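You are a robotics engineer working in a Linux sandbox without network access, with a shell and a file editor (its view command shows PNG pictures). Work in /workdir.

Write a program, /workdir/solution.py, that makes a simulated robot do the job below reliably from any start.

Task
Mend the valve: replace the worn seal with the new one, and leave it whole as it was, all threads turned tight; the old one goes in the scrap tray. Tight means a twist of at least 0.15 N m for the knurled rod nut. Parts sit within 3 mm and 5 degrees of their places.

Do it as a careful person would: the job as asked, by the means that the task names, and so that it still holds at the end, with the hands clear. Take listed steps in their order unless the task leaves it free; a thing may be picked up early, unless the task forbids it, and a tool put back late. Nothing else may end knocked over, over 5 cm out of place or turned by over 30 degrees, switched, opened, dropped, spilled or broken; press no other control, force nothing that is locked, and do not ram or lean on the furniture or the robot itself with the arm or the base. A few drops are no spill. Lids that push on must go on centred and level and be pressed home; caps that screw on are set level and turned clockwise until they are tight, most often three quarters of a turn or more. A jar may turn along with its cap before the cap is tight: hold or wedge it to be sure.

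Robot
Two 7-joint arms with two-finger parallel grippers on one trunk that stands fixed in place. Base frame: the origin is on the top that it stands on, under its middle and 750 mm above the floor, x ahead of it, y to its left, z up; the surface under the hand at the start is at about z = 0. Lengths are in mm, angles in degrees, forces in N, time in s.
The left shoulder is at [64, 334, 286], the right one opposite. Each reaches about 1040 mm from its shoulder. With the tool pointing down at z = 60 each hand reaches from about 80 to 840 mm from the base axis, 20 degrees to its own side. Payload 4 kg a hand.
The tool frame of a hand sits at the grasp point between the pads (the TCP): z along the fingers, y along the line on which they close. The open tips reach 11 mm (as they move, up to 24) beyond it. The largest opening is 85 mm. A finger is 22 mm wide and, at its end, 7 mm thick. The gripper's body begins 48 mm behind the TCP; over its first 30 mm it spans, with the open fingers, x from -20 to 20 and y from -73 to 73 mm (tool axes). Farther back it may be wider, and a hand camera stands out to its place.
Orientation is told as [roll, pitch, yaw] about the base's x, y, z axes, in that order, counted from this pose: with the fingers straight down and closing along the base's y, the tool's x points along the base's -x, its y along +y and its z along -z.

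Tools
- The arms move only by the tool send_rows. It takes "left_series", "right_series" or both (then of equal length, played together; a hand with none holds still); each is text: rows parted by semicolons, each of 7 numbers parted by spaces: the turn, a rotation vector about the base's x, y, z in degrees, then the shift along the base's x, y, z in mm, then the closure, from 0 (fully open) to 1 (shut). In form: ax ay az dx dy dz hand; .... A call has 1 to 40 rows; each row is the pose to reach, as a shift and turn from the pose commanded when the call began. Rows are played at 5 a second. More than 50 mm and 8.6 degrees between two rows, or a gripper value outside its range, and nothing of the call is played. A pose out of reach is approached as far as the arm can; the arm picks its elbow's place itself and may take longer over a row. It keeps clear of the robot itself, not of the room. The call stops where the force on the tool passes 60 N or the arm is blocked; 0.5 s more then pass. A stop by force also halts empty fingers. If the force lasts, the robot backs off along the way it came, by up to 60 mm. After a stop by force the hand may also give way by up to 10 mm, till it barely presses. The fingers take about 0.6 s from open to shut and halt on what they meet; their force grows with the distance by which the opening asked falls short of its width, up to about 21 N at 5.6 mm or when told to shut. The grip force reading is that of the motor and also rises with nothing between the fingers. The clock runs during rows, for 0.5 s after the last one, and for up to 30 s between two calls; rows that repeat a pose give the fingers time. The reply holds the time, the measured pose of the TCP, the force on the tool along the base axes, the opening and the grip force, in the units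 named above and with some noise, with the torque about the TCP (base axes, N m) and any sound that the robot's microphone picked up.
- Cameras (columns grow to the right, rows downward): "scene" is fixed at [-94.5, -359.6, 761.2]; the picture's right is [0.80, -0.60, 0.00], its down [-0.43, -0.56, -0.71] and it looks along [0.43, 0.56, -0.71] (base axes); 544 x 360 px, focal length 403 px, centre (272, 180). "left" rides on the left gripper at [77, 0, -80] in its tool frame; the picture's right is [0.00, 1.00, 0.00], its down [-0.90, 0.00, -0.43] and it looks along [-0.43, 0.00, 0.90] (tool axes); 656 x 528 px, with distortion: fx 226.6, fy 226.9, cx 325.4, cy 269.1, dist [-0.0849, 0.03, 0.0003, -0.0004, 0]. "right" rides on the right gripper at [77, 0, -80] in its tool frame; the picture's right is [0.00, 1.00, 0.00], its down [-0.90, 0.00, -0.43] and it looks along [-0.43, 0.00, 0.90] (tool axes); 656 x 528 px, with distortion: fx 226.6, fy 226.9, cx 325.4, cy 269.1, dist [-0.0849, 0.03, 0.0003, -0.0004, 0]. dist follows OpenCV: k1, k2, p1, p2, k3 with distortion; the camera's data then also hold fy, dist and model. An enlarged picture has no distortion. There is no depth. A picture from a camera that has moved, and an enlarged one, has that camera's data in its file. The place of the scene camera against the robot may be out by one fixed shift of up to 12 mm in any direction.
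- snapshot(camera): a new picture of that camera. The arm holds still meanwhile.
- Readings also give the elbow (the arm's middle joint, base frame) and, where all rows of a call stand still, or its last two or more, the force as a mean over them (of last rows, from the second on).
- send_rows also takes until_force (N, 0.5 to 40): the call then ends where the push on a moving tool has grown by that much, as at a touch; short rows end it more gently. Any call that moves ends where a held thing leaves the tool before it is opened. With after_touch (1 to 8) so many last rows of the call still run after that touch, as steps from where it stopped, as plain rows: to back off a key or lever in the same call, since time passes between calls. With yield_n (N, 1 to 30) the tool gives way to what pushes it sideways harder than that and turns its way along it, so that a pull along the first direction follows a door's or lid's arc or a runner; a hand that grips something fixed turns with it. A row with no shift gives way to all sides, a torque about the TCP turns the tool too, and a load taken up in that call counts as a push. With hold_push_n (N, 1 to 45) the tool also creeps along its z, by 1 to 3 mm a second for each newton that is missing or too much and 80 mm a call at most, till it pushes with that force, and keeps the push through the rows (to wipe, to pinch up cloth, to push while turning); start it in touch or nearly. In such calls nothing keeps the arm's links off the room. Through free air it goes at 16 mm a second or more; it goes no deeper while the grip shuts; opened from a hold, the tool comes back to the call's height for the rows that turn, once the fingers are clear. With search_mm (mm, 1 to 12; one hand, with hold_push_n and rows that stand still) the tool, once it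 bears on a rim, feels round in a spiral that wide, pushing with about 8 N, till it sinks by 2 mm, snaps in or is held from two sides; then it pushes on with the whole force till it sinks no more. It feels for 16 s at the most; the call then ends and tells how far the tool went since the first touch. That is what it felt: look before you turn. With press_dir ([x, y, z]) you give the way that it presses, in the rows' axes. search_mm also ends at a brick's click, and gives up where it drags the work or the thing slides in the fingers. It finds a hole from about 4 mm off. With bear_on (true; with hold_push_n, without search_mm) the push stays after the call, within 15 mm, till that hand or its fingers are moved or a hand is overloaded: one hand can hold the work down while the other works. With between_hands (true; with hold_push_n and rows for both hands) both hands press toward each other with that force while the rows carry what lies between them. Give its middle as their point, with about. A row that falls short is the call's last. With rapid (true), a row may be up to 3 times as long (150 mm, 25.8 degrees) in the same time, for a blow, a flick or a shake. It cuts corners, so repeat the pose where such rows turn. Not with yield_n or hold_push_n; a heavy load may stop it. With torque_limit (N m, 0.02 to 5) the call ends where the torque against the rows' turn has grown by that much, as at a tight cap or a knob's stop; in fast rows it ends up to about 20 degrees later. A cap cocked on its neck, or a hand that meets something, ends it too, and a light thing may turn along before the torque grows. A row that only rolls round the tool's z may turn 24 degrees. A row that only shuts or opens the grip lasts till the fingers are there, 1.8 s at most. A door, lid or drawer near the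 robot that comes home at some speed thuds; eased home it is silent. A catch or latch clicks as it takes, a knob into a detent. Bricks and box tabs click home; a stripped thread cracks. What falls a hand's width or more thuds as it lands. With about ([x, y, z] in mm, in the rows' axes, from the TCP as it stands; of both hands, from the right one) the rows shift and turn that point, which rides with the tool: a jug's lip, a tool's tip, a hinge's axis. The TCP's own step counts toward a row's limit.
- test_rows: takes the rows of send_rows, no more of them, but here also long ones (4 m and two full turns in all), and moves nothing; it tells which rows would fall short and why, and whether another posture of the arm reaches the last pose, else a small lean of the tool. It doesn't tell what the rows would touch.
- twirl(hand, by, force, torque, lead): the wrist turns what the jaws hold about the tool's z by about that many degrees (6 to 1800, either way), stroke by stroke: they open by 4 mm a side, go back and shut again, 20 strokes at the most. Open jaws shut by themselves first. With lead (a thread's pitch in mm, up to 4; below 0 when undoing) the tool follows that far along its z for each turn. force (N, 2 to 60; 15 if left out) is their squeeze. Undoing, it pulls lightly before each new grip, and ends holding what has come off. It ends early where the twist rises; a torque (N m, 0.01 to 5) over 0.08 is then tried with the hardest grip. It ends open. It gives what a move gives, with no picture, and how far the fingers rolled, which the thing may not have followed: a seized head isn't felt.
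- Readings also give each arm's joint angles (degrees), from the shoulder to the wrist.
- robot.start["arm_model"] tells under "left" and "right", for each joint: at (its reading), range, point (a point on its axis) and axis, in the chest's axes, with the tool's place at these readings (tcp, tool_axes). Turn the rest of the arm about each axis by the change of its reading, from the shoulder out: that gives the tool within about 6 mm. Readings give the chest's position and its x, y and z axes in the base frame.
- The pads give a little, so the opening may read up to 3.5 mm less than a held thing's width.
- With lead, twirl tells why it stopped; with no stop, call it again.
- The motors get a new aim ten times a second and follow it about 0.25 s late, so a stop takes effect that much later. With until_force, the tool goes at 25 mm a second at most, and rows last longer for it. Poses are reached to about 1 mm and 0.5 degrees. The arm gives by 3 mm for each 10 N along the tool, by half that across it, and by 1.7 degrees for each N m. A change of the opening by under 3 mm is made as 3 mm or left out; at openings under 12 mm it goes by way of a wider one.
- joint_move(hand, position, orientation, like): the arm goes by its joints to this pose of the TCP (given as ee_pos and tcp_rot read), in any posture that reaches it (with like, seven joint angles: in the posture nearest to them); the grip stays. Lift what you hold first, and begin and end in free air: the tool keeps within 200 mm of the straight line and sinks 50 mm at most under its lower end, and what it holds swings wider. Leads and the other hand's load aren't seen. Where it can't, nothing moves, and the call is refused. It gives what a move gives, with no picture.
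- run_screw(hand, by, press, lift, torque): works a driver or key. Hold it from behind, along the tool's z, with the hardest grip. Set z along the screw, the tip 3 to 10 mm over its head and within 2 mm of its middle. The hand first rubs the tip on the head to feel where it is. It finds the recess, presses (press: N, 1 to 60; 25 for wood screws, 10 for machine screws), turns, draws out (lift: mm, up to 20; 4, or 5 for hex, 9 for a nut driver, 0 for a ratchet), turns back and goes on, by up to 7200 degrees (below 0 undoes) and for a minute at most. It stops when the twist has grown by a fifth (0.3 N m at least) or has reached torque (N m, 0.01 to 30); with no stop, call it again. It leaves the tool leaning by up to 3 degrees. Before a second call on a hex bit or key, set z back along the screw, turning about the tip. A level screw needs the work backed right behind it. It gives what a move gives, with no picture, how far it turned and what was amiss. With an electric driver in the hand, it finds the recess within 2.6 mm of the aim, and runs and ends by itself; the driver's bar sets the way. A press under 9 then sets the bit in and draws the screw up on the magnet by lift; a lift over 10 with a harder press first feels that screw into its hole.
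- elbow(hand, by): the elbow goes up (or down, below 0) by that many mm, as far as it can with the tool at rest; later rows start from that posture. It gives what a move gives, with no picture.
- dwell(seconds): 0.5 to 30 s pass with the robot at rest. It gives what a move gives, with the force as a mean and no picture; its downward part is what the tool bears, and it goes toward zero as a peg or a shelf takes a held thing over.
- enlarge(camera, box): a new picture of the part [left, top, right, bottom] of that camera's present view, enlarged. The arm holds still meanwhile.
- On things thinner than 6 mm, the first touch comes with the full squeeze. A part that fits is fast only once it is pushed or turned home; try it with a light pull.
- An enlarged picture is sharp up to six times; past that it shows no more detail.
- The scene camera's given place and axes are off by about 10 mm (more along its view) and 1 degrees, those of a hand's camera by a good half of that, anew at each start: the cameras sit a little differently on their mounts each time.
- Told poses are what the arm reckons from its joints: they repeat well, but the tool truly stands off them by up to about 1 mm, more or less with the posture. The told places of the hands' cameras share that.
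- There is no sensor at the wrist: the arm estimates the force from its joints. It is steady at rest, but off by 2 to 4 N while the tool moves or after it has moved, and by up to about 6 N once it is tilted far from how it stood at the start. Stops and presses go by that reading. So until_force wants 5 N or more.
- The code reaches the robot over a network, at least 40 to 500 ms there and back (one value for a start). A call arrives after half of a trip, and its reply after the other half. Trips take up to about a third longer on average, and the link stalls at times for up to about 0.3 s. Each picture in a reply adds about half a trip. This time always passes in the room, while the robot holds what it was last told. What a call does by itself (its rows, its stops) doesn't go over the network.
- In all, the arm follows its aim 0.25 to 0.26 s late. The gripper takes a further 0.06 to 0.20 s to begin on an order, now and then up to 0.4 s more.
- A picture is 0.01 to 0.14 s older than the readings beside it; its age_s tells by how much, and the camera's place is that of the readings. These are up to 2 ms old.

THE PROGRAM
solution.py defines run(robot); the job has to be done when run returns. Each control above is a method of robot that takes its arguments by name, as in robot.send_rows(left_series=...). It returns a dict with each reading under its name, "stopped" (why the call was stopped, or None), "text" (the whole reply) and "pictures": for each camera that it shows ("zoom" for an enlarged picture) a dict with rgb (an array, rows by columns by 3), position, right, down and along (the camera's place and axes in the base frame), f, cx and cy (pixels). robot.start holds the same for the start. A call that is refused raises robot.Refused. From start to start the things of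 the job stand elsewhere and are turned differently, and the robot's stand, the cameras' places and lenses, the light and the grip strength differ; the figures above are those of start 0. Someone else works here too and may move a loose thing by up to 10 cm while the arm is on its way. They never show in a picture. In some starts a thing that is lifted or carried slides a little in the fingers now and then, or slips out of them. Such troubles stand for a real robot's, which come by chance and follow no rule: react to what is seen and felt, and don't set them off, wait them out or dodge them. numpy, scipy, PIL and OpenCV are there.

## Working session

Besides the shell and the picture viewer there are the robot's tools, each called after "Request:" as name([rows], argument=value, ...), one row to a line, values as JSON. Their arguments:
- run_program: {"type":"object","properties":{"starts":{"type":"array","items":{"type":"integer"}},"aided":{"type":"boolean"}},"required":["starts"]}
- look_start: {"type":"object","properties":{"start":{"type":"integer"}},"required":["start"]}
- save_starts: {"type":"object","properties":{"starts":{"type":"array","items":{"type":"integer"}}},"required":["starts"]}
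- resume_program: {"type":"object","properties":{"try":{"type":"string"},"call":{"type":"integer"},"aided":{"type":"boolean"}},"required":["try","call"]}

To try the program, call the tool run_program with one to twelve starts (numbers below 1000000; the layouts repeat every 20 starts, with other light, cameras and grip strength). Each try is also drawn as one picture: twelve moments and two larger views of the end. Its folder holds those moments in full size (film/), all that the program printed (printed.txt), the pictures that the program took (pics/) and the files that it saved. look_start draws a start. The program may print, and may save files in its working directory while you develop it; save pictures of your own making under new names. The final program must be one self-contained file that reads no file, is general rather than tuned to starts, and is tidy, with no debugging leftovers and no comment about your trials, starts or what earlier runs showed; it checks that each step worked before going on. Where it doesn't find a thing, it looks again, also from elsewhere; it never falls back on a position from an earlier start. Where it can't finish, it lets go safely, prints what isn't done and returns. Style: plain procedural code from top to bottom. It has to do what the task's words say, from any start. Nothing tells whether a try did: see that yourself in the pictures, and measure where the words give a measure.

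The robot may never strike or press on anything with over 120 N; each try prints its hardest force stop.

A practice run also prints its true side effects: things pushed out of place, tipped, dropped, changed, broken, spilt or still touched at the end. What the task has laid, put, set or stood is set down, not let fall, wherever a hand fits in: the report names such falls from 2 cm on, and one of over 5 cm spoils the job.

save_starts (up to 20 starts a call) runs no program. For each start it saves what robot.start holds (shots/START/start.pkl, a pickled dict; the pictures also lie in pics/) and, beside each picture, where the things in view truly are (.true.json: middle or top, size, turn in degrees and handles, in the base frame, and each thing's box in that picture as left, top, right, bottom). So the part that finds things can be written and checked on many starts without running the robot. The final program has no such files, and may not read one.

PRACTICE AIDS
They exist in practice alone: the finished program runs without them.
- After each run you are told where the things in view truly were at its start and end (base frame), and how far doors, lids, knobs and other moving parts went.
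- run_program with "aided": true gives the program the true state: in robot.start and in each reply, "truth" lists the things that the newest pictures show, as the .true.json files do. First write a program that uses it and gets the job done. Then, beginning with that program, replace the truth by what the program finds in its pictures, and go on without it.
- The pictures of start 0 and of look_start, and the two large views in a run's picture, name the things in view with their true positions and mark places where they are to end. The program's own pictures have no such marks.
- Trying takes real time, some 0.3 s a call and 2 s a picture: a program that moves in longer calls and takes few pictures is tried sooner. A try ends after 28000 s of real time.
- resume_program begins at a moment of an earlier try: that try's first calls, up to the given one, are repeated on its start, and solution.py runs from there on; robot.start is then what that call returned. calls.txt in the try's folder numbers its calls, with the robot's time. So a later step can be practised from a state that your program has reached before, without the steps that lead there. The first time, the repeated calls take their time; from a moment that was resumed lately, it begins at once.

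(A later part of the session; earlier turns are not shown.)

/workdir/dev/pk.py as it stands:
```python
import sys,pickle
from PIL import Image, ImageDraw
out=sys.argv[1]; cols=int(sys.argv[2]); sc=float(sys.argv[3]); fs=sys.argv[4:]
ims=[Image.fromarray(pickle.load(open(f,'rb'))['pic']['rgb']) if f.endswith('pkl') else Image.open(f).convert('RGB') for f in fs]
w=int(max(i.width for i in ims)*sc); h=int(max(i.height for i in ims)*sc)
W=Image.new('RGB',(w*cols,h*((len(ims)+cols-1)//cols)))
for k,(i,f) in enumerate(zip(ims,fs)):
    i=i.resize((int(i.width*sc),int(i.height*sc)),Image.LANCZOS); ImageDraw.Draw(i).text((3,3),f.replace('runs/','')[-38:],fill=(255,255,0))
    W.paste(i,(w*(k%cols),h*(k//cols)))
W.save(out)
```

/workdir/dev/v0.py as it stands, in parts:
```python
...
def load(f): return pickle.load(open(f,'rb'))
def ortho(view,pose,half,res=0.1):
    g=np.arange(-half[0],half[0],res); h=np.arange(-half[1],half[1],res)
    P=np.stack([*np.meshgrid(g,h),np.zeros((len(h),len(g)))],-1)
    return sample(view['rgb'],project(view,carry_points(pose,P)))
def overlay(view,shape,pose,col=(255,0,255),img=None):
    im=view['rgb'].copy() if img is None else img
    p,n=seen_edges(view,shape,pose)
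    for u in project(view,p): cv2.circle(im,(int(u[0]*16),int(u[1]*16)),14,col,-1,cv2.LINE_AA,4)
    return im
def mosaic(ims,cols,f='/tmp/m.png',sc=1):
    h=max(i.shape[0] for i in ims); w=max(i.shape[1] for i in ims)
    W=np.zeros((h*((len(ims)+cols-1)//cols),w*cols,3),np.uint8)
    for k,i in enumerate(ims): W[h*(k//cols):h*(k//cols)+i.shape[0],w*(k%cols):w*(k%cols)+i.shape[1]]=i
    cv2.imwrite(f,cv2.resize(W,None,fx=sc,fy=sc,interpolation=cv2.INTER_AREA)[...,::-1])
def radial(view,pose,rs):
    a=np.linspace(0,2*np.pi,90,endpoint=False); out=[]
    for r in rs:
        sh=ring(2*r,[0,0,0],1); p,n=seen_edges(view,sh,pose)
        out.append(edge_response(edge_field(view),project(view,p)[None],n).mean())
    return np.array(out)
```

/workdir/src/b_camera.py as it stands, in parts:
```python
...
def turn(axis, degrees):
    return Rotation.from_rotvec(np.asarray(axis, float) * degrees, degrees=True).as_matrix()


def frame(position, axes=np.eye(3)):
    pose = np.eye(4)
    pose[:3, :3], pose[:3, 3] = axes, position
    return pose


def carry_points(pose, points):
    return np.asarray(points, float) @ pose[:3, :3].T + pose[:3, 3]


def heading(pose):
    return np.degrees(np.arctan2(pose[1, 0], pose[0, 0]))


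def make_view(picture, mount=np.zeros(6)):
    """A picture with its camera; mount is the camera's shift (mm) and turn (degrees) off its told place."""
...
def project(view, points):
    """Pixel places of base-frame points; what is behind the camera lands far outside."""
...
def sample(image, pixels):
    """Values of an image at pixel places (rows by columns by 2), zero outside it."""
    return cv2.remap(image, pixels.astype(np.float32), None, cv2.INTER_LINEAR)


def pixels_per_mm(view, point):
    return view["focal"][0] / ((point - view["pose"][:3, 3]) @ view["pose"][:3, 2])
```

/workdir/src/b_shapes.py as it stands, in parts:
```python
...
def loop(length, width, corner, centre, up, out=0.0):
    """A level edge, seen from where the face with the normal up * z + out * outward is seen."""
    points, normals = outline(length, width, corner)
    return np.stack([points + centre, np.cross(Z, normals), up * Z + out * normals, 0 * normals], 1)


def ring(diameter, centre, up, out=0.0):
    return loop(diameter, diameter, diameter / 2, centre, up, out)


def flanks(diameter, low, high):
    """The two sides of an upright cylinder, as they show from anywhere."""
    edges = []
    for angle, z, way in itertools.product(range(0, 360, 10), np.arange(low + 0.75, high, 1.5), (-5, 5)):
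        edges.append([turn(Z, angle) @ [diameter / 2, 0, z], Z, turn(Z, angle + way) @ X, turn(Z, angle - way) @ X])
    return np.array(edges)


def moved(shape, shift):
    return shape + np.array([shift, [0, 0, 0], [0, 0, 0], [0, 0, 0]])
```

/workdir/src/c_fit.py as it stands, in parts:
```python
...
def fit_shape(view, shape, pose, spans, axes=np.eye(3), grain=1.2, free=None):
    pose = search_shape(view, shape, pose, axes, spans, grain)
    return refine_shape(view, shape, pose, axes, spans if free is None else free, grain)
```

View /tmp/m.png

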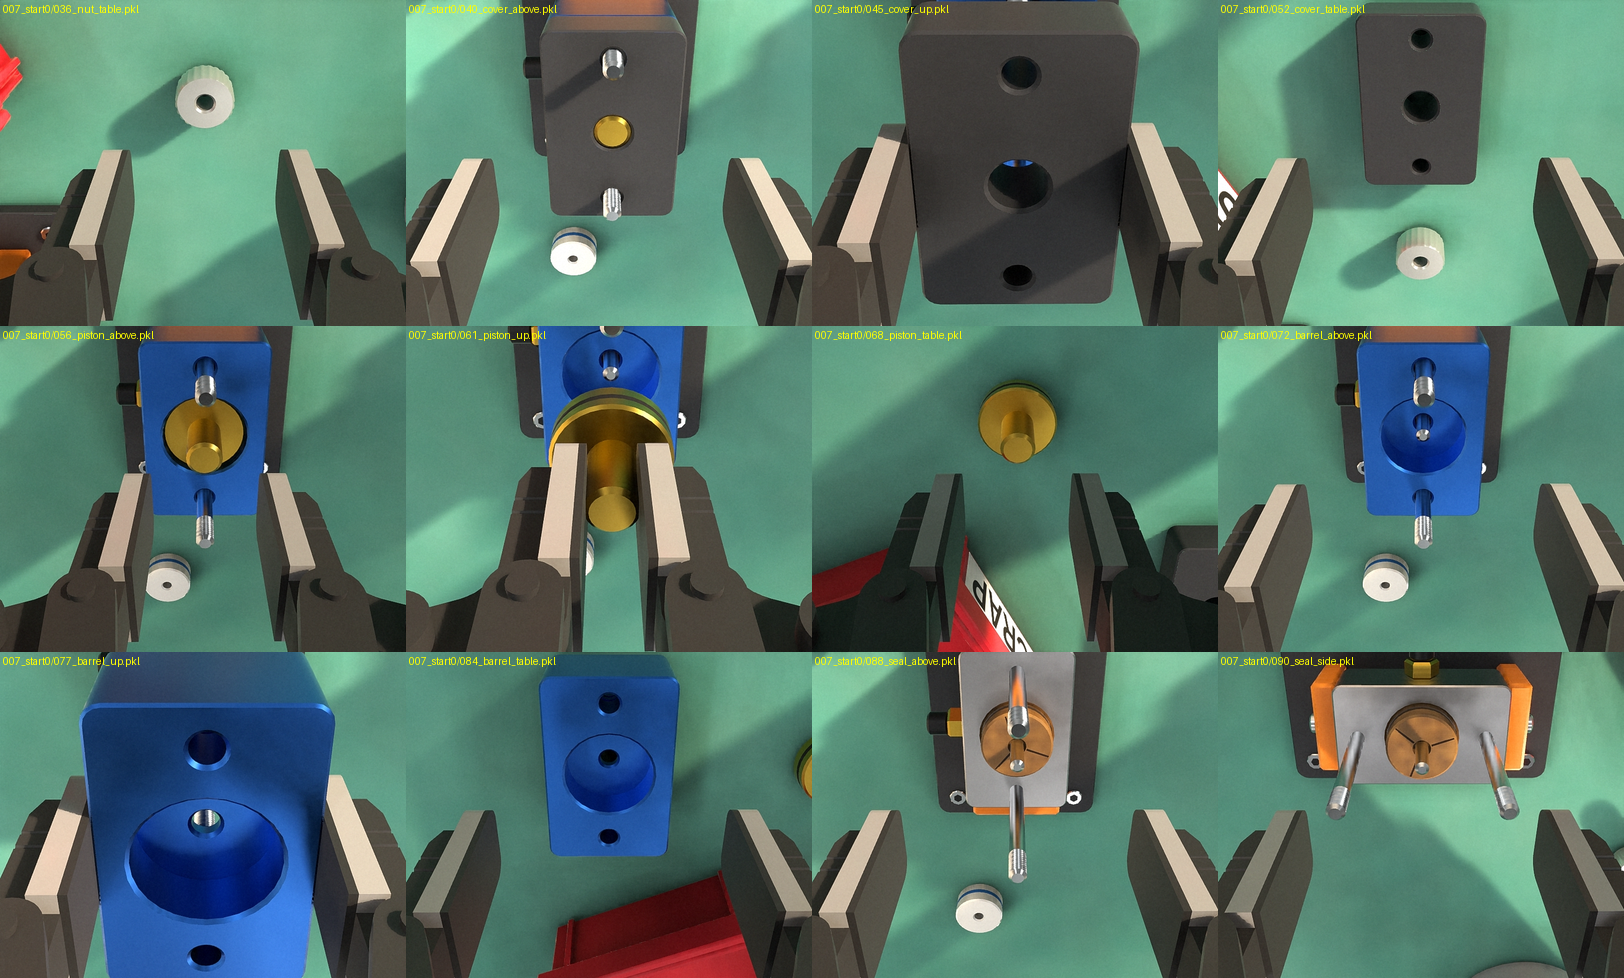

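```bash
cd /workdir; cat > dev/t2.py <<'E'
exec(open('/workdir/dev/v0.py').read())
nut=np.vstack([ring(20.6,[0,0,0],1),ring(8.2,[0,0,0],1),ring(6.6,[0,0,-.8],1)])
top=np.vstack([moved(nut,[26,0,104]),moved(nut,[-26,0,104]),ring(10.6,[0,0,90],1),ring(12,[0,0,89.3],1)])
top=moved(top,[0,0,-104])
x,y,a=240,72,-90
P0=frame([x,y,104],turn(Z,a)); obs=[]
for f in ['005_high','007_mid','009_y180','012_y0','014_y90','015_y90z']:
    d=load(f'runs/003_start0/{f}.pkl'); pic=d['pic']; v=make_view(pic)
    P,q=fit_shape(v,top,P0,[14,14,8,0,0,0],grain=1.5,free=[1,1,1,0,0,1])
    print(f,d['last']['left_ee_pos'],d['last']['left_tcp_rot'],P[:3,3].round(1),round(heading(P),1),round(q,2))
    if q>0.7: obs.append((pic,project(v,carry_points(P,[[26,0,0],[-26,0,0]]))))
def res(u):
    P=frame([x,y,104],turn(Z,a)); K=carry_points(P,[[26,0,0],[-26,0,0]])
    return np.r_[np.concatenate([(project(make_view(p,u[:6]),K)-o).ravel()/pixels_per_mm(make_view(p),K[0]) for p,o in obs])/0.2,u[:3]/5,u[3:6]/0.6]
r=least_squares(res,np.zeros(6)); print(r.x.round(2)); print((r.fun[:-6]*0.2).round(2))
for f in sorted(glob.glob('runs/007_start0/*.pkl')):
    d=load(f); print(f[16:],d['last']['left_ee_pos'],d['last']['left_tcp_rot'][2],d['last']['left_gripper_width'],[(t['name'][-6:],t['centre'],t['yaw']) for t in d['truth'] if 'centre' in t and f.split('_')[-2][:3] in t['name']])
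E
python3 dev/t2.py
```

```text
005_high [239.2, 72.3, 379.8] [-0.1, 0.3, 90.1] [240.4  63.7 103.1] -90.2 1.0
007_mid [240.3, 71.6, 200.2] [0.2, -0.2, 89.9] [238.9  65.9 103.3] -90.0 1.0
009_y180 [240.3, 71.8, 149.8] [-0.2, 0.0, -179.9] [243.   71.3 101.5] -89.8 1.0
012_y0 [239.8, 72.2, 149.8] [0.3, -0.1, -0.1] [234.7  71.8 102.3] -89.9 0.96
014_y90 [240.3, 71.8, 150.3] [-0.2, -0.2, 90.0] [238.7  67.4 102.4] -90.1 0.98
015_y90z [240.3, 71.8, 150.3] [-0.2, -0.2, 90.0] [238.9  68.5 101.4] -90.1 0.87
[-1.66  2.43  1.09 -0.9   0.34 -0.05]
[ 0.08  0.05  0.09 -0.14 -0.45  0.58 -0.53  0.06  0.42 -0.67 -0.25 -0.89
  1.    0.77  1.04  0.86 -0.5   0.21 -0.48 -0.06 -0.27 -0.49 -0.28 -0.32]
029_nutup.pkl [239.6, 97.9, 147.6] -120.0 21.4 []
034_nut_set.pkl [139.9, -50.6, 27.4] 90.1 41.0 [('od nut', [140.0, -51.0, 7.0], -16.0), ('od nut', [324.0, 32.0, 7.0], -46.0)]
036_nut_table.pkl [140.4, -49.9, 79.8] 90.1 41.0 [('od nut', [140.0, -51.0, 7.0], -16.0), ('od nut', [324.0, 32.0, 7.0], -46.0)]
040_cover_above.pkl [240.5, 72.2, 135.3] 90.1 62.4 [(' cover', [240.0, 72.0, 82.0], -90.0)]
043_cover_gripped.pkl [240.0, 72.6, 101.0] 90.1 44.1 [(' cover', [240.0, 72.0, 82.0], -90.0)]
045_cover_up.pkl [239.8, 71.9, 137.1] 90.1 44.1 [(' cover', [240.0, 71.0, 118.0], -90.0)]
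050_cover_set.pkl [140.0, -129.8, 26.8] 90.1 61.6 [(' cover', [140.0, -131.0, 8.0], -90.0)]
052_cover_table.pkl [139.7, -130.4, 80.3] 90.1 61.6 [(' cover', [140.0, -131.0, 8.0], -90.0)]
056_piston_above.pkl [239.9, 72.5, 134.4] 90.1 29.6 [('piston', [240.0, 72.0, 76.0], -90.0)]
059_piston_gripped.pkl [240.0, 72.3, 101.1] 90.1 12.1 [('piston', [240.0, 72.0, 76.0], -90.0)]
061_piston_up.pkl [239.7, 72.4, 150.6] 90.1 12.1 [('piston', [240.0, 72.0, 125.0], -90.0)]
066_piston_set.pkl [230.2, -220.3, 39.9] 90.0 30.0 [('piston', [231.0, -221.0, 15.0], -90.0)]
068_piston_table.pkl [230.8, -220.1, 80.3] 90.0 30.0 [('piston', [231.0, -221.0, 15.0], -90.0)]
072_barrel_above.pkl [240.1, 72.1, 134.7] 90.1 62.0 [('barrel', [240.0, 72.0, 60.0], -90.0)]
075_barrel_gripped.pkl [239.9, 71.7, 77.9] 90.0 44.1 [('barrel', [240.0, 72.0, 60.0], -90.0)]
077_barrel_up.pkl [239.6, 72.0, 142.5] 90.0 44.1 [('barrel', [240.0, 72.0, 125.0], -90.0)]
082_barrel_set.pkl [320.1, -229.8, 31.8] 90.0 62.0 [('barrel', [321.0, -230.0, 14.0], -90.0)]
084_barrel_table.pkl [319.8, -229.8, 80.0] 90.0 61.6 [('barrel', [321.0, -230.0, 14.0], -90.0)]
088_seal_above.pkl [240.0, 72.6, 130.2] 90.0 61.6 [('w seal', [262.0, 207.0, 7.0], 9.0), ('n seal', [240.0, 72.0, 49.0], -90.0)]
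090_seal_side.pkl [239.9, 72.2, 129.9] -179.9 61.6 [('w seal', [262.0, 207.0, 7.0], 9.0), ('n seal', [240.0, 72.0, 49.0], -90.0)]
```

```bash
cd /workdir; cat > /tmp/a.py <<'E'
exec(open('/workdir/dev/v0.py').read())
for f in ['014_y90','015_y90z']:
    d=load(f'runs/003_start0/{f}.pkl'); print({k:v for k,v in d['pic'].items() if k!='rgb'},d['pic']['rgb'].shape)
for s in (1,2,3,4):
  for f in ['006_survey','017_calib']:
    try: d=load(f'runs/009_start{s}/{f}.pkl')
    except: continue
    print({k:v for k,v in d['pic'].items() if k not in('rgb','position','right','down','along')},d['pic']['rgb'].shape)
a=load('runs/003_start0/014_y90.pkl')['pic'];b=load('runs/003_start0/015_y90z.pkl')['pic']
va,vb=make_view(a),make_view(b)
h,w=b['rgb'].shape[:2]
u,v=np.meshgrid(np.arange(w),np.arange(h))
rays=np.stack([(u-vb['centre'][0])/vb['focal'][0],(v-vb['centre'][1])/vb['focal'][1],np.ones_like(u)],-1)*100
P=carry_points(vb['pose'],rays)
wa=cv2.remap(a['rgb'],project(va,P).astype(np.float32),None,cv2.INTER_CUBIC)
g=lambda i:cv2.GaussianBlur(cv2.cvtColor(i,cv2.COLOR_RGB2GRAY).astype(np.float32),(0,0),2)
M=np.eye(2,3,dtype=np.float32)
cc,M=cv2.findTransformECC(g(wa),g(b['rgb']),M,cv2.MOTION_AFFINE)
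print(cc,M, M@[w/2,h/2,1]-[w/2,h/2], b['f']/a['f'])
mosaic([wa,b['rgb']],2)
E
python3 /tmp/a.py
```

```text
{'position': array([239.2,  -5.5, 229.8]), 'right': array([-1.    ,  0.002 , -0.0045]), 'down': array([-1.000e-04,  9.008e-01,  4.344e-01]), 'along': array([ 0.0049,  0.4343, -0.9008]), 'f': 226.6, 'cx': 325.4, 'cy': 269.1, 'fy': 226.9, 'dist': array([-0.0849,  0.03  ,  0.0003, -0.0004,  0.    ]), 'model': 'radial', 'age_s': 0.031} (528, 656, 3)
{'position': array([239.2,  -5.5, 229.8]), 'right': array([-1.    ,  0.0025, -0.0045]), 'down': array([4.000e-04, 9.007e-01, 4.344e-01]), 'along': array([ 0.0051,  0.4344, -0.9007]), 'f': 719.0, 'cx': 328.9, 'cy': 161.3, 'age_s': 0.024} (527, 656, 3)
{'f': 226.6, 'cx': 325.4, 'cy': 269.1, 'fy': 226.9, 'dist': array([-0.0849,  0.03  ,  0.0003, -0.0004,  0.    ]), 'model': 'radial', 'age_s': 0.028} (528, 656, 3)
{'f': 859.8, 'cx': 331.4, 'cy': 193.6, 'age_s': 0.034} (527, 656, 3)
{'f': 226.6, 'cx': 325.4, 'cy': 269.1, 'fy': 226.9, 'dist': array([-0.0849,  0.03  ,  0.0003, -0.0004,  0.    ]), 'model': 'radial', 'age_s': 0.046} (528, 656, 3)
{'f': 865.2, 'cx': 325.2, 'cy': 187.3, 'age_s': 0.041} (527, 656, 3)
{'f': 226.6, 'cx': 325.4, 'cy': 269.1, 'fy': 226.9, 'dist': array([-0.0849,  0.03  ,  0.0003, -0.0004,  0.    ]), 'model': 'radial', 'age_s': 0.018} (528, 656, 3)
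{'f': 865.2, 'cx': 329.3, 'cy': 187.3, 'age_s': 0.043} (527, 656, 3)
{'f': 226.6, 'cx': 325.4, 'cy': 269.1, 'fy': 226.9, 'dist': array([-0.0849,  0.03  ,  0.0003, -0.0004,  0.    ]), 'model': 'radial', 'age_s': 0.044} (528, 656, 3)
{'f': 859.8, 'cx': 327.3, 'cy': 189.8, 'age_s': 0.046} (527, 656, 3)
0.9879464556129091 [[ 9.9987030e-01 -5.3580111e-04  1.6554177e-01]
 [ 9.1141521e-04  1.0002961e+00 -8.5576224e-01]] [-0.01818333 -0.47879152] 3.1729920564872023
```

```bash
cd /workdir; cat > dev/t3.py <<'E'
exec(open('/workdir/dev/v0.py').read())
M=np.array([-1.66,2.43,1.09,-0.9,0.34,-0.05])
def holes(d1,d2): return np.vstack([ring(d1,[26,0,0],1),ring(d1,[-26,0,0],1),ring(d2,[0,0,0],1)])
def peaks(v,P,rs):
    pr=radial(v,P,rs); return [(round(2*rs[i],1),round(pr[i],2)) for i in range(1,len(rs)-1) if pr[i]>pr[i-1] and pr[i]>pr[i+1] and pr[i]>0.06]
ims=[]
for f,c,sh in [('045_cover_up',[240,71,126],holes(8.5,14.5)),('052_cover_table',[140,-131,16],holes(8.5,14.5)),('077_barrel_up',[240,72,139],holes(8.5,33)),('084_barrel_table',[321,-230,28],holes(8.5,33))]:
    v=make_view(load(f'runs/007_start0/{f}.pkl')['pic'],M)
    shape=np.vstack([sh,loop(69,43,4,[0,0,0],1)])
    P,q=fit_shape(v,shape,frame(c,turn(Z,-90)),[4,4,3,0,0,0],grain=1,free=[1,1,1,0,0,1])
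    print(f,P[:3,3].round(2),q)
    rs=np.arange(2.5,6,0.05)
    for o in (26,-26): print('  ',peaks(v,P@frame([o,0,0]),rs))
    print('  c',peaks(v,P,np.arange(4,19,0.05)))
    im=ortho(v,P,(40,26),0.1)
    for x in (-35,-26,0,26,35): im[::4,int(400+x*10)]=(255,255,0)
    for y in (-22,0,22): im[int(260+y*10),::4]=(255,255,0)
    ims.append((255*(im/255.)**0.6).astype(np.uint8))
mosaic(ims,2)
E
python3 dev/t3.py
```

```text
045_cover_up [239.79  72.01 125.81] 0.9471441797930092
   [(np.float64(5.9), np.float64(0.21)), (np.float64(7.1), np.float64(0.16)), (np.float64(8.4), np.float64(0.31))]
   [(np.float64(5.1), np.float64(0.28)), (np.float64(8.2), np.float64(0.41))]
  c [(np.float64(11.4), np.float64(0.22)), (np.float64(14.4), np.float64(0.29))]
052_cover_table [ 139.94 -129.72   16.22] 0.9290511502875292
   [(np.float64(6.6), np.float64(0.51)), (np.float64(8.1), np.float64(0.39))]
   [(np.float64(5.2), np.float64(0.26)), (np.float64(7.9), np.float64(0.45))]
  c [(np.float64(8.8), np.float64(0.2)), (np.float64(10.0), np.float64(0.12)), (np.float64(12.1), np.float64(0.38)), (np.float64(12.6), np.float64(0.37)), (np.float64(13.3), np.float64(0.42)), (np.float64(13.9), np.float64(0.46))]
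077_barrel_up [239.66  73.15 138.03] 0.7685085880823316
   [(np.float64(5.7), np.float64(0.28)), (np.float64(7.4), np.float64(0.07)), (np.float64(8.4), np.float64(0.39))]
   [(np.float64(8.3), np.float64(0.45))]
  c [(np.float64(29.0), np.float64(0.24)), (np.float64(32.2), np.float64(0.34))]
084_barrel_table [ 320.2  -229.14   27.69] 0.8318578562740684
   [(np.float64(6.0), np.float64(0.4)), (np.float64(8.3), np.float64(0.3))]
   [(np.float64(5.2), np.float64(0.3)), (np.float64(5.5), np.float64(0.3)), (np.float64(8.2), np.float64(0.42))]
  c [(np.float64(29.4), np.float64(0.27)), (np.float64(32.2), np.float64(0.33))]
```

View /tmp/m.png

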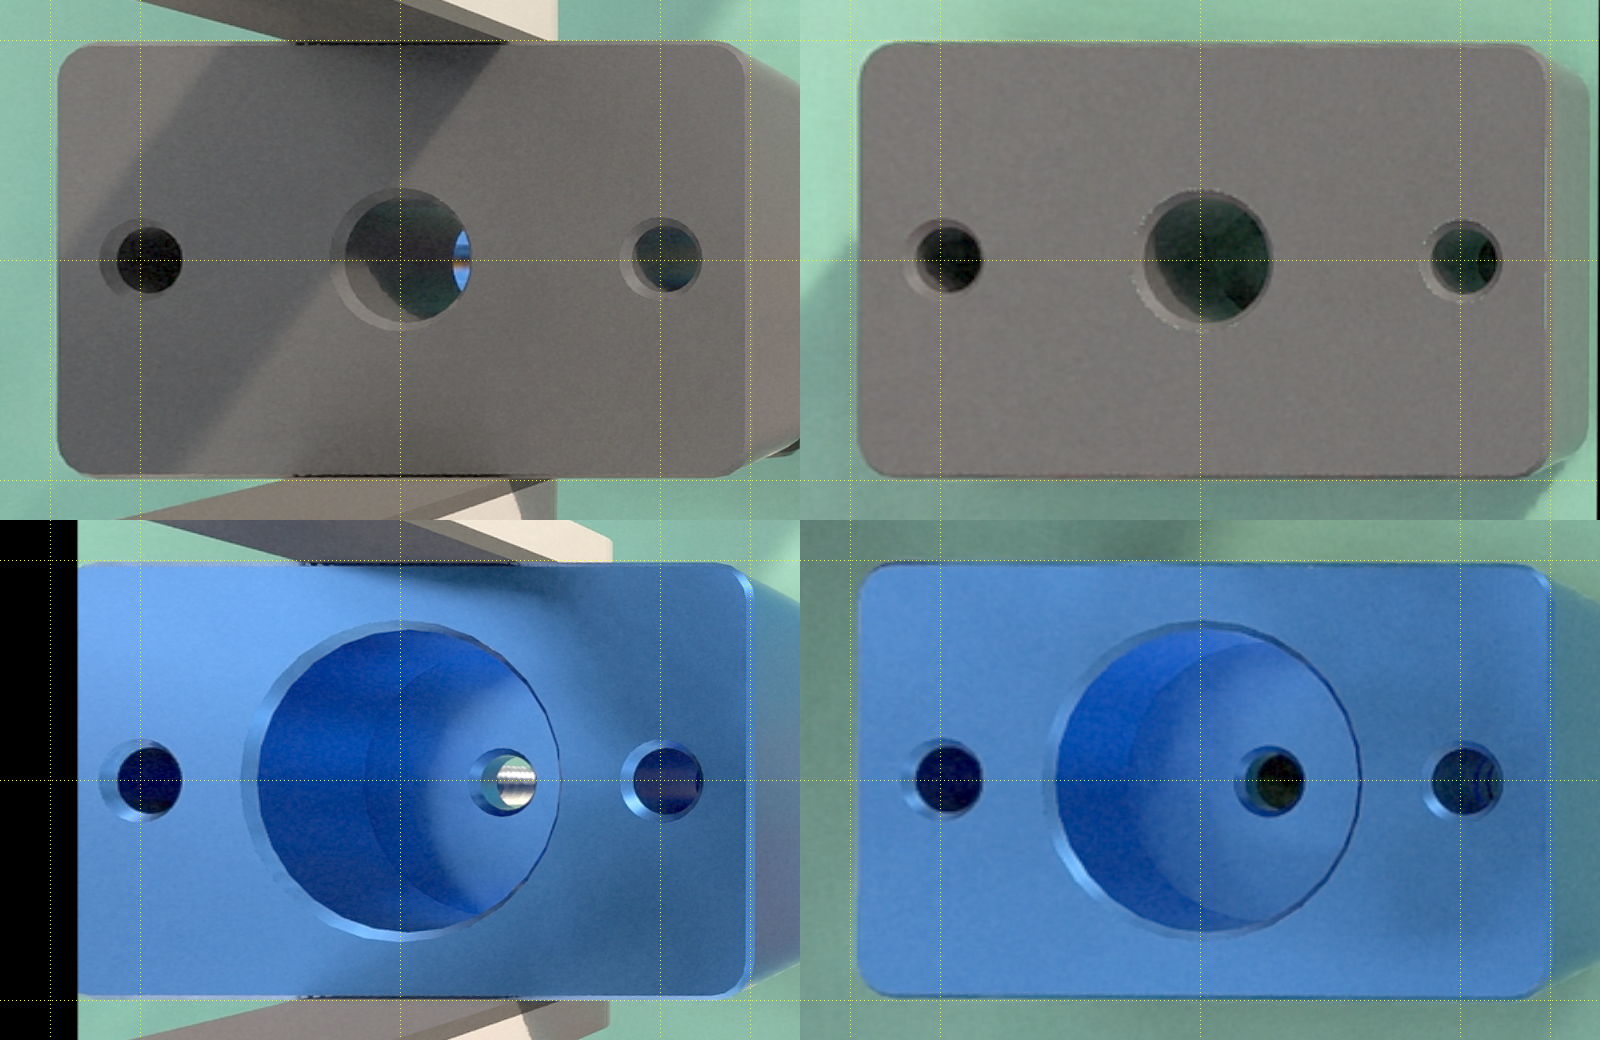

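```bash
cd /workdir; cat > dev/t4.py <<'E'
exec(open('/workdir/dev/v0.py').read())
M=np.array([-1.66,2.43,1.09,-0.9,0.34,-0.05])
nut=np.vstack([ring(20.6,[0,0,14],1),ring(8.2,[0,0,14],1),ring(6.2,[0,0,13],1),ring(22,[0,0,13.3],1,1),flanks(22,1,13),ring(22,[0,0,.7],0,1)])
seal=np.vstack([ring(26.6,[0,0,14],1),ring(28,[0,0,13.3],1,1),ring(6.6,[0,0,14],1),flanks(28,1,13),ring(28,[0,0,.7],0,1)])
piston=np.vstack([ring(10.6,[0,0,29],1),ring(12,[0,0,28.3],1,1),flanks(12,9,28),ring(28.6,[0,0,8],1),ring(30,[0,0,7.3],1,1),ring(30,[0,0,.7],0,1)])
ims=[]
for f,c,sh in [('007_start0/036_nut_table',[140,-51,0],nut),('007_start0/068_piston_table',[231,-221,0],piston),('007_start0/061_piston_up',[240,72,110.5],piston),('008_start0/017_new_pre',[262,207,0],seal),('008_start0/021_new_held',None,seal),('007_start0/090_seal_side',[240,72,42],seal)]:
    d=load(f'runs/{f}.pkl')
    if c is None: c=np.array([t['centre'] for t in d['truth'] if t['name']=='new seal' and 'centre' in t][0])-[0,0,7]
    v=make_view(d['pic'],M)
    P,q=fit_shape(v,sh,frame(c),[4,4,2,0,0,0],grain=1,free=[1,1,1,0,0,0])
    print(f,c,P[:3,3].round(2),q)
    u=project(v,P[:3,3]+[0,0,10]); k=pixels_per_mm(v,P[:3,3])*22
    v2=dict(v); s=500/(2*k)
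    v2['rgb']=cv2.warpAffine(v['rgb'],np.array([[s,0,250-s*u[0]],[0,s,250-s*u[1]]]),(500,500),flags=cv2.INTER_CUBIC)
    v2['focal']=v['focal']*s; v2['centre']=(v['centre']-u)*s+250
    ims.append(overlay(v2,sh,P))
mosaic(ims,3)
E
python3 dev/t4.py
```

```text
007_start0/036_nut_table [140, -51, 0] [139.82 -48.38  -3.78] 0.9195515133148224
007_start0/068_piston_table [231, -221, 0] [ 230.11 -220.63    0.81] 0.8911147954930808
007_start0/061_piston_up [240, 72, 110.5] [239.54  72.88 109.25] 0.7201548153831336
008_start0/017_new_pre [262, 207, 0] [261.61 207.52   0.67] 0.8575475243554141
008_start0/021_new_held [262. 208. 136.] [260.79 208.18 134.88] 0.8664565128223616
007_start0/090_seal_side [240, 72, 42] [239.29  72.53  42.86] 0.9437252865270422
```

View /tmp/m.png

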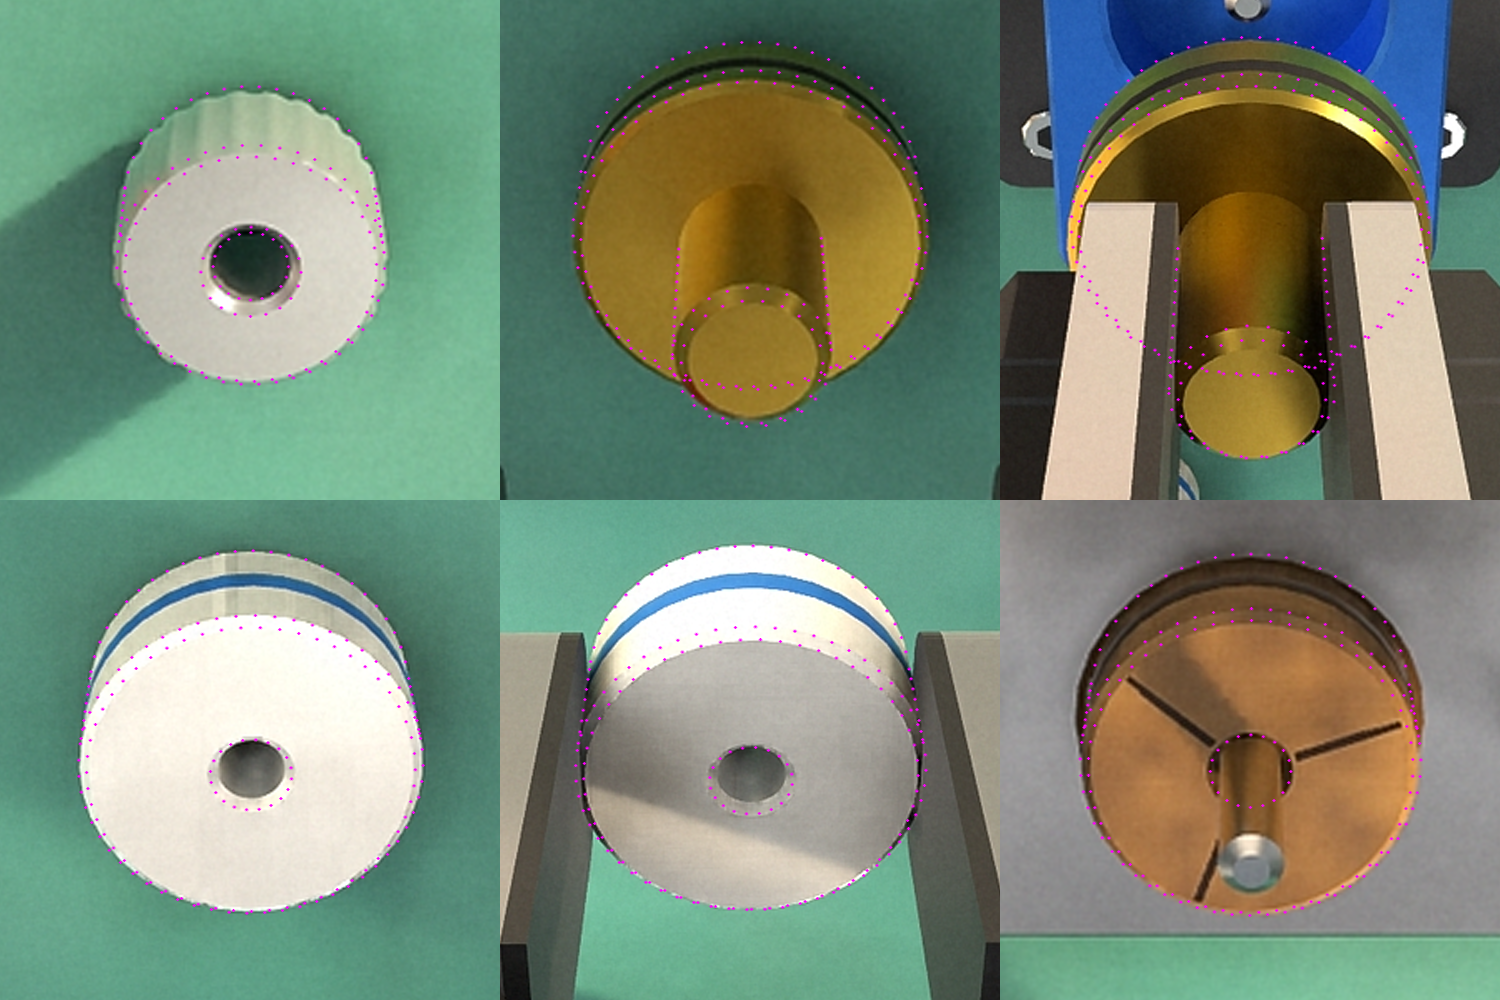

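```bash
cd /workdir; python3 dev/pk.py /tmp/m.png 4 0.6 runs/009_start1/0{04,06,09,11}_survey.pkl runs/009_start2/0{06,09,11,13}_survey.pkl runs/009_start4/0{06,09,11,13}_survey.pkl; python3 - <<'E'
import pickle,numpy as np,json,glob
s=pickle.load(open('/workdir/shots/0/start.pkl','rb'))
print(s.keys())
m=s['arm_model']['left']; print(type(m), m if not isinstance(m,dict) else {k:v for k,v in m.items()})
print(s['arm_model']['right']['joints'][0] if isinstance(m,dict) and 'joints' in m else '')
print(s['chest position'] if 'chest position' in s else '')
for n in range(20):
    T={}
    for f in glob.glob(f'/workdir/shots/{n}/pics/*.true.json'):
        d=json.load(open(f)); d=d if isinstance(d,list) else d.get('things',d)
        for t in d:
            if 'centre' in t: T[t['name']]=(round(t['centre'][0]),round(t['centre'][1]),round(t['yaw']))
    print(n,*[T.get(k) for k in('end cover','new seal','scrap tray','valve leaflet')])
E
```

```text
dict_keys(['stopped', 'text', 'time_s', 'left_ee_pos', 'left_tcp_rot', 'left_wrist_force', 'left_torque', 'left_gripper_width', 'left_grip_force', 'left_joint angles', 'left_elbow', 'right_ee_pos', 'right_tcp_rot', 'right_wrist_force', 'right_torque', 'right_gripper_width', 'right_grip_force', 'right_joint angles', 'right_elbow', 'chest position', 'chest axes', 'pictures', 'arm_model'])
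<class 'dict'> {'at': [41.88, 22.85, 67.49, 85.43, -21.13, 85.71, -154.39], 'range': [[-175.0, 175.0], [-126.0, 126.0], [-175.0, 175.0], [2.0, 145.0], [-175.0, 175.0], [-117.0, 117.0], [-175.0, 175.0]], 'point': [[60.0, 330.0, -128.3], [63.6, 334.0, 0.0], [128.7, 284.2, 193.9], [191.9, 224.2, 385.5], [381.8, 308.4, 367.6], [477.2, 353.9, 359.7], [477.3, 353.6, 192.2]], 'axis': [[0.0, 0.0, -1.0], [0.6676, 0.7445, 0.0], [0.2892, -0.2593, 0.9215], [-0.3782, 0.8534, 0.3588], [0.8996, 0.4302, -0.0749], [-0.4314, 0.9021, -0.0008], [0.0003, -0.0007, -1.0]], 'slides': [False, False, False, False, False, False, False], 'tcp': [477.4, 353.5, 50.2], 'tool_axes': [[-1.0, 0.001, -0.0003], [0.001, 1.0, -0.0007], [0.0003, -0.0007, -1.0]]}

[-0.1, -0.0, 285.8]
0 (240, 72, -90) (262, 207, 9) (279, -92, -66) (507, 203, -100)
1 (240, 72, -90) (148, 147, -136) (240, -118, -69) (443, -46, -91)
2 (380, 13, 45) (230, -244, -143) (581, 204, 45) (252, 208, 43)
3 (190, 72, -90) (75, 95, -88) (182, -119, -89) (463, -19, -91)
4 (240, 22, -90) (402, 235, 11) None (576, -1, -82)
5 (240, 122, -90) (183, -4, 74) (310, -143, -85) (572, 174, -95)
6 (240, 122, -90) (73, 76, 145) (310, -95, -59) (568, 54, -107)
7 (190, 72, -90) (275, 146, 147) (285, -161, -74) (485, -18, -84)
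8 (240, -28, -90) (303, -128, -178) (267, -295, -106) (509, -17, -111)
9 (190, 72, -90) (127, 179, 139) (261, -170, -72) (505, -33, -98)
10 (240, 122, -90) (121, 141, 54) (151, -54, -76) (447, 83, -91)
11 (240, 72, -90) (273, 212, -11) (175, -152, -129) (486, 68, -99)
12 (240, 22, -90) (230, 177, -143) (301, -184, -58) (563, 91, -77)
13 (240, -28, -90) (243, 100, 80) (292, -220, -64) (506, 96, -84)
14 (190, -28, -90) (154, 181, -77) (245, -183, -87) (481, 36, -75)
15 (190, -28, -90) (189, 223, 176) (240, -190, -79) (481, -100, -97)
16 (190, -28, -90) (172, 222, -122) (182, -188, -70) (446, -68, -101)
17 (240, 122, -90) (349, 35, 163) (214, -103, -58) (509, -8, -98)
18 (190, 72, -90) (261, 161, -147) (174, -206, -57) (493, -42, -69)
19 (240, -28, -90) (304, 84, 4) (291, -174, -91) (569, -84, -92)
```

View /tmp/m.png

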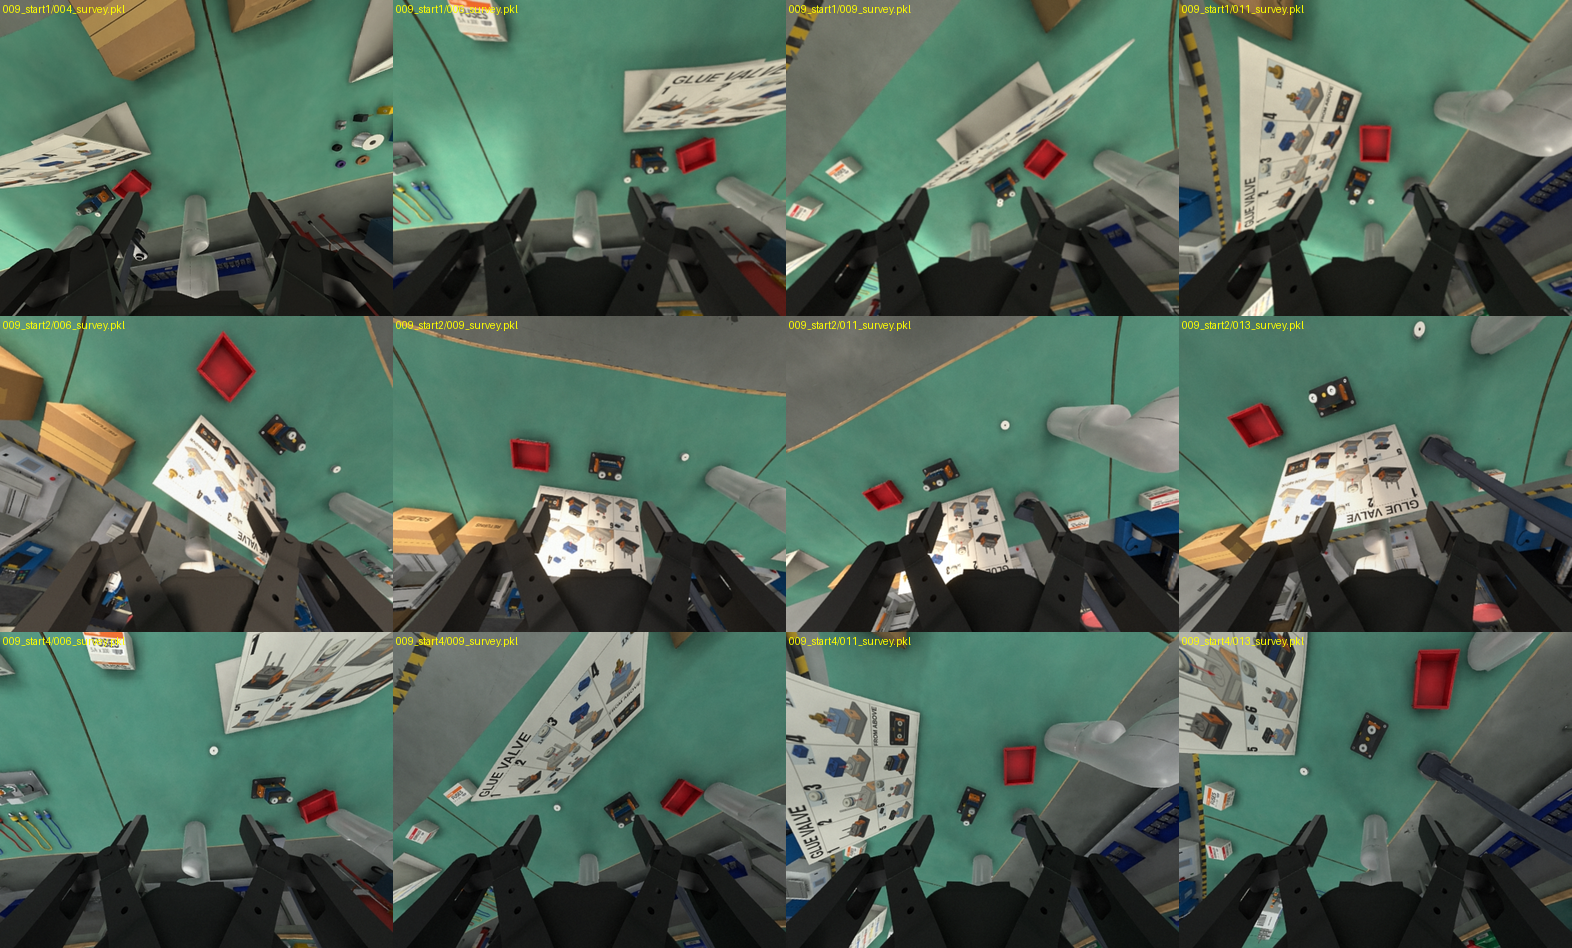

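```bash
cd /workdir; cat > /tmp/a.py <<'E'
exec(open('/workdir/dev/v0.py').read())
import json
for n in range(20):
    s=load(f'shots/{n}/start.pkl'); out=[]
    for h in('left','right'):
        pic=s['pictures'][h]; hsv=cv2.cvtColor(cv2.GaussianBlur(pic['rgb'],(0,0),0.8).astype(np.float32)/255,cv2.COLOR_RGB2HSV)
        H,S_,V=hsv[:300].reshape(-1,3).T
        g=(H>110)&(H<200)&(S_>0.12)
        r=((H>335)|(H<12))&(S_>0.55)
        w=(S_<0.25)&(V>0.5)
        wm=pic['rgb'][:300].reshape(-1,3)[w].mean(0)
        out.append('G h%s s%s v%s W%s'%(np.percentile(H[g],[2,50,98]).round().astype(int),(100*np.percentile(S_[g],[3,50,98])).round().astype(int),(100*np.percentile(V[g],[2,50,98])).round().astype(int),(100*wm/wm[1]).round().astype(int)))
    print(n,*out)
d=load('runs/009_start4/013_survey.pkl'); print([(t['name'],t['centre'],t['yaw']) for t in d['truth'] if 'centre' in t and 'tray' in t['name']])
for f,c in [('007_start0/036_nut_table',[147,-51,14]),('007_start0/068_piston_table',[241,-221,9]),('008_start0/017_new_pre',[270,207,14]),('007_start0/090_seal_side',[248,72,56]),('007_start0/052_cover_table',[155,-131,16]),('007_start0/084_barrel_table',[336,-210,28])]:
    v=make_view(load(f'runs/{f}.pkl')['pic'],np.array([-1.66,2.43,1.09,-0.9,0.34,-0.05]))
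    hsv=cv2.cvtColor(cv2.GaussianBlur(v['rgb'],(0,0),2).astype(np.float32)/255,cv2.COLOR_RGB2HSV)
    print(f,sample(hsv,project(v,[[c]])).round(2),np.median(hsv[:150].reshape(-1,3),0).round(2))
E
python3 /tmp/a.py
```

```text
0 G h[144 156 163] s[33 39 42] v[32 54 69] W[101 100  96] G h[142 157 165] s[32 37 41] v[30 47 61] W[106 100  94]
1 G h[145 150 153] s[34 39 43] v[35 52 74] W[103 100  88] G h[146 151 153] s[36 40 43] v[34 50 57] W[103 100  88]
2 G h[138 155 158] s[29 38 43] v[27 40 46] W[103 100  92] G h[147 157 159] s[31 38 41] v[39 58 62] W[104 100  93]
3 G h[144 151 154] s[32 37 41] v[31 52 63] W[106 100  89] G h[148 158 162] s[35 42 46] v[25 39 49] W[103 100  90]
4 G h[157 160 162] s[39 43 46] v[32 48 52] W[ 98 100  93] G h[149 154 157] s[34 38 41] v[30 45 51] W[105 100  91]
5 G h[145 153 156] s[35 39 43] v[32 44 56] W[102 100  90] G h[139 148 152] s[33 37 40] v[25 36 45] W[109 100  89]
6 G h[148 153 155] s[33 37 39] v[38 52 56] W[106 100  90] G h[160 162 164] s[39 42 45] v[42 56 63] W[ 98 100  95]
7 G h[149 155 160] s[32 37 40] v[36 63 68] W[104 100  94] G h[148 156 161] s[31 36 40] v[33 49 67] W[105 100  95]
8 G h[169 172 174] s[35 45 48] v[30 45 49] W[ 95 100 101] G h[164 168 170] s[36 42 45] v[31 47 52] W[100 100  99]
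9 G h[150 154 157] s[34 37 41] v[30 43 47] W[107 100  92] G h[160 165 167] s[37 42 45] v[31 50 55] W[ 99 100  97]
10 G h[153 156 158] s[37 41 44] v[33 51 55] W[102 100  91] G h[160 162 165] s[40 44 47] v[21 39 50] W[ 98 100  95]
11 G h[161 164 167] s[35 44 46] v[29 51 60] W[ 97 100  95] G h[165 168 170] s[37 44 47] v[34 51 60] W[ 96 100  98]
12 G h[150 155 158] s[32 36 40] v[38 61 68] W[104 100  92] G h[156 159 162] s[34 38 41] v[42 60 67] W[101 100  95]
13 G h[144 150 153] s[35 39 42] v[30 44 48] W[104 100  88] G h[148 156 159] s[33 39 42] v[39 57 64] W[102 100  92]
14 G h[145 153 155] s[31 37 40] v[30 49 55] W[107 100  91] G h[137 146 150] s[29 34 37] v[36 52 60] W[111 100  88]
15 G h[151 156 159] s[34 39 42] v[29 49 56] W[104 100  93] G h[151 158 161] s[33 38 42] v[33 56 64] W[104 100  94]
16 G h[154 157 160] s[34 38 41] v[47 61 65] W[103 100  93] G h[140 149 152] s[31 35 38] v[35 57 67] W[107 100  89]
17 G h[153 158 160] s[37 41 44] v[30 52 58] W[100 100  92] G h[150 154 157] s[35 39 42] v[46 64 73] W[101 100  90]
18 G h[140 151 156] s[32 38 41] v[35 61 75] W[100 100  90] G h[144 153 159] s[34 39 42] v[30 60 71] W[102 100  93]
19 G h[145 153 158] s[37 42 47] v[21 35 59] W[101 100  92] G h[139 148 152] s[33 39 43] v[27 39 67] W[104 100  91]
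[]
007_start0/036_nut_table [[[49.05  0.08  0.76]]] [147.1    0.35   0.69]
007_start0/068_piston_table [[[42.8   0.74  0.56]]] [160.43   0.41   0.46]
008_start0/017_new_pre [[[43.47  0.07  1.  ]]] [157.38   0.39   0.61]
007_start0/090_seal_side [[[28.48  0.6   0.67]]] [45.45  0.32  0.53]
007_start0/052_cover_table [[[20.    0.04  0.28]]] [147.69   0.36   0.64]
007_start0/084_barrel_table [[[216.04   0.78   0.65]]] [160.     0.4    0.52]
```

```bash
cd /workdir; cat > /tmp/a.py <<'E'
exec(open('/workdir/dev/v0.py').read())
ims=[]
for f in ['009_start4/013_survey','009_start2/013_survey','009_start3/013_survey','009_start3/007_survey']:
    v=make_view(load(f'runs/{f}.pkl')['pic']); print(v['pose'][:3,3])
    u=project(v,[0,0,60]); s=3.2
    v2=dict(v); v2['rgb']=cv2.warpAffine(v['rgb'],np.array([[s,0,250-s*u[0]],[0,s,250-s*u[1]]]),(500,500),flags=cv2.INTER_CUBIC)
    v2['focal']=v['focal']*s; v2['centre']=(v['centre']-u)*s+250
    im=(255*(v2['rgb']/255.)**.6).astype(np.uint8)
    for z,c in((0,(255,255,0)),(110,(255,0,255))): im=overlay(v2,ring(110,[0,0,z],1)[::4],np.eye(4),c,im)
    for p,c in(([60,0,0],(255,0,0)),([0,60,0],(0,0,255))): cv2.circle(im,tuple(project(v2,p).astype(int)),4,c,-1)
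    ims.append(im)
mosaic(ims,4,sc=0.8)
E
python3 /tmp/a.py
```

```text
[235.5  -8.7 479.9]
[235.5  -7.2 480.2]
[234.6  -7.8 479.9]
[-297.3 -407.1  750.1]
```

View /tmp/m.png

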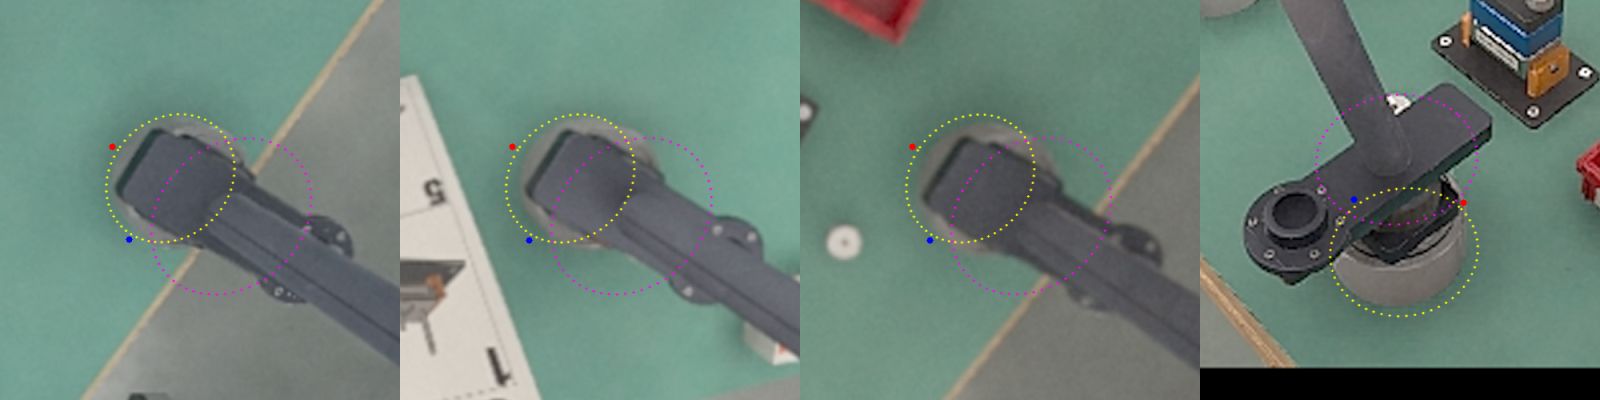

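```bash
cd /workdir; cat > /tmp/a.py <<'E'
exec(open('/workdir/dev/v0.py').read())
M=np.array([-1.66,2.43,1.09,-0.9,0.34,-0.05])
ims=[]
for f in ['008_start0/014_tray','003_start0/007_mid']:
    d=load(f'runs/{f}.pkl'); v=make_view(d['pic'],M); print(d['last']['left_ee_pos'],d['pic']['f'])
    im=ortho(v,frame([279,-92,40],turn(Z,-66)),(75,60),0.25)
    for x in (-61,-56,0,56,61): im[::4,int(300+x*4)]=(255,255,0)
    for y in (-48,-43,0,43,48): im[int(240+y*4),::4]=(255,255,0)
    ims.append(im)
v=make_view(load('runs/003_start0/015_y90z.pkl')['pic'],M); ims.append(v['rgb'][:480,:600])
mosaic(ims,3,sc=0.8)
E
python3 /tmp/a.py
```

```text
[278.4, -91.1, 164.6] 564.9
[240.3, 71.6, 200.2] 226.6
```

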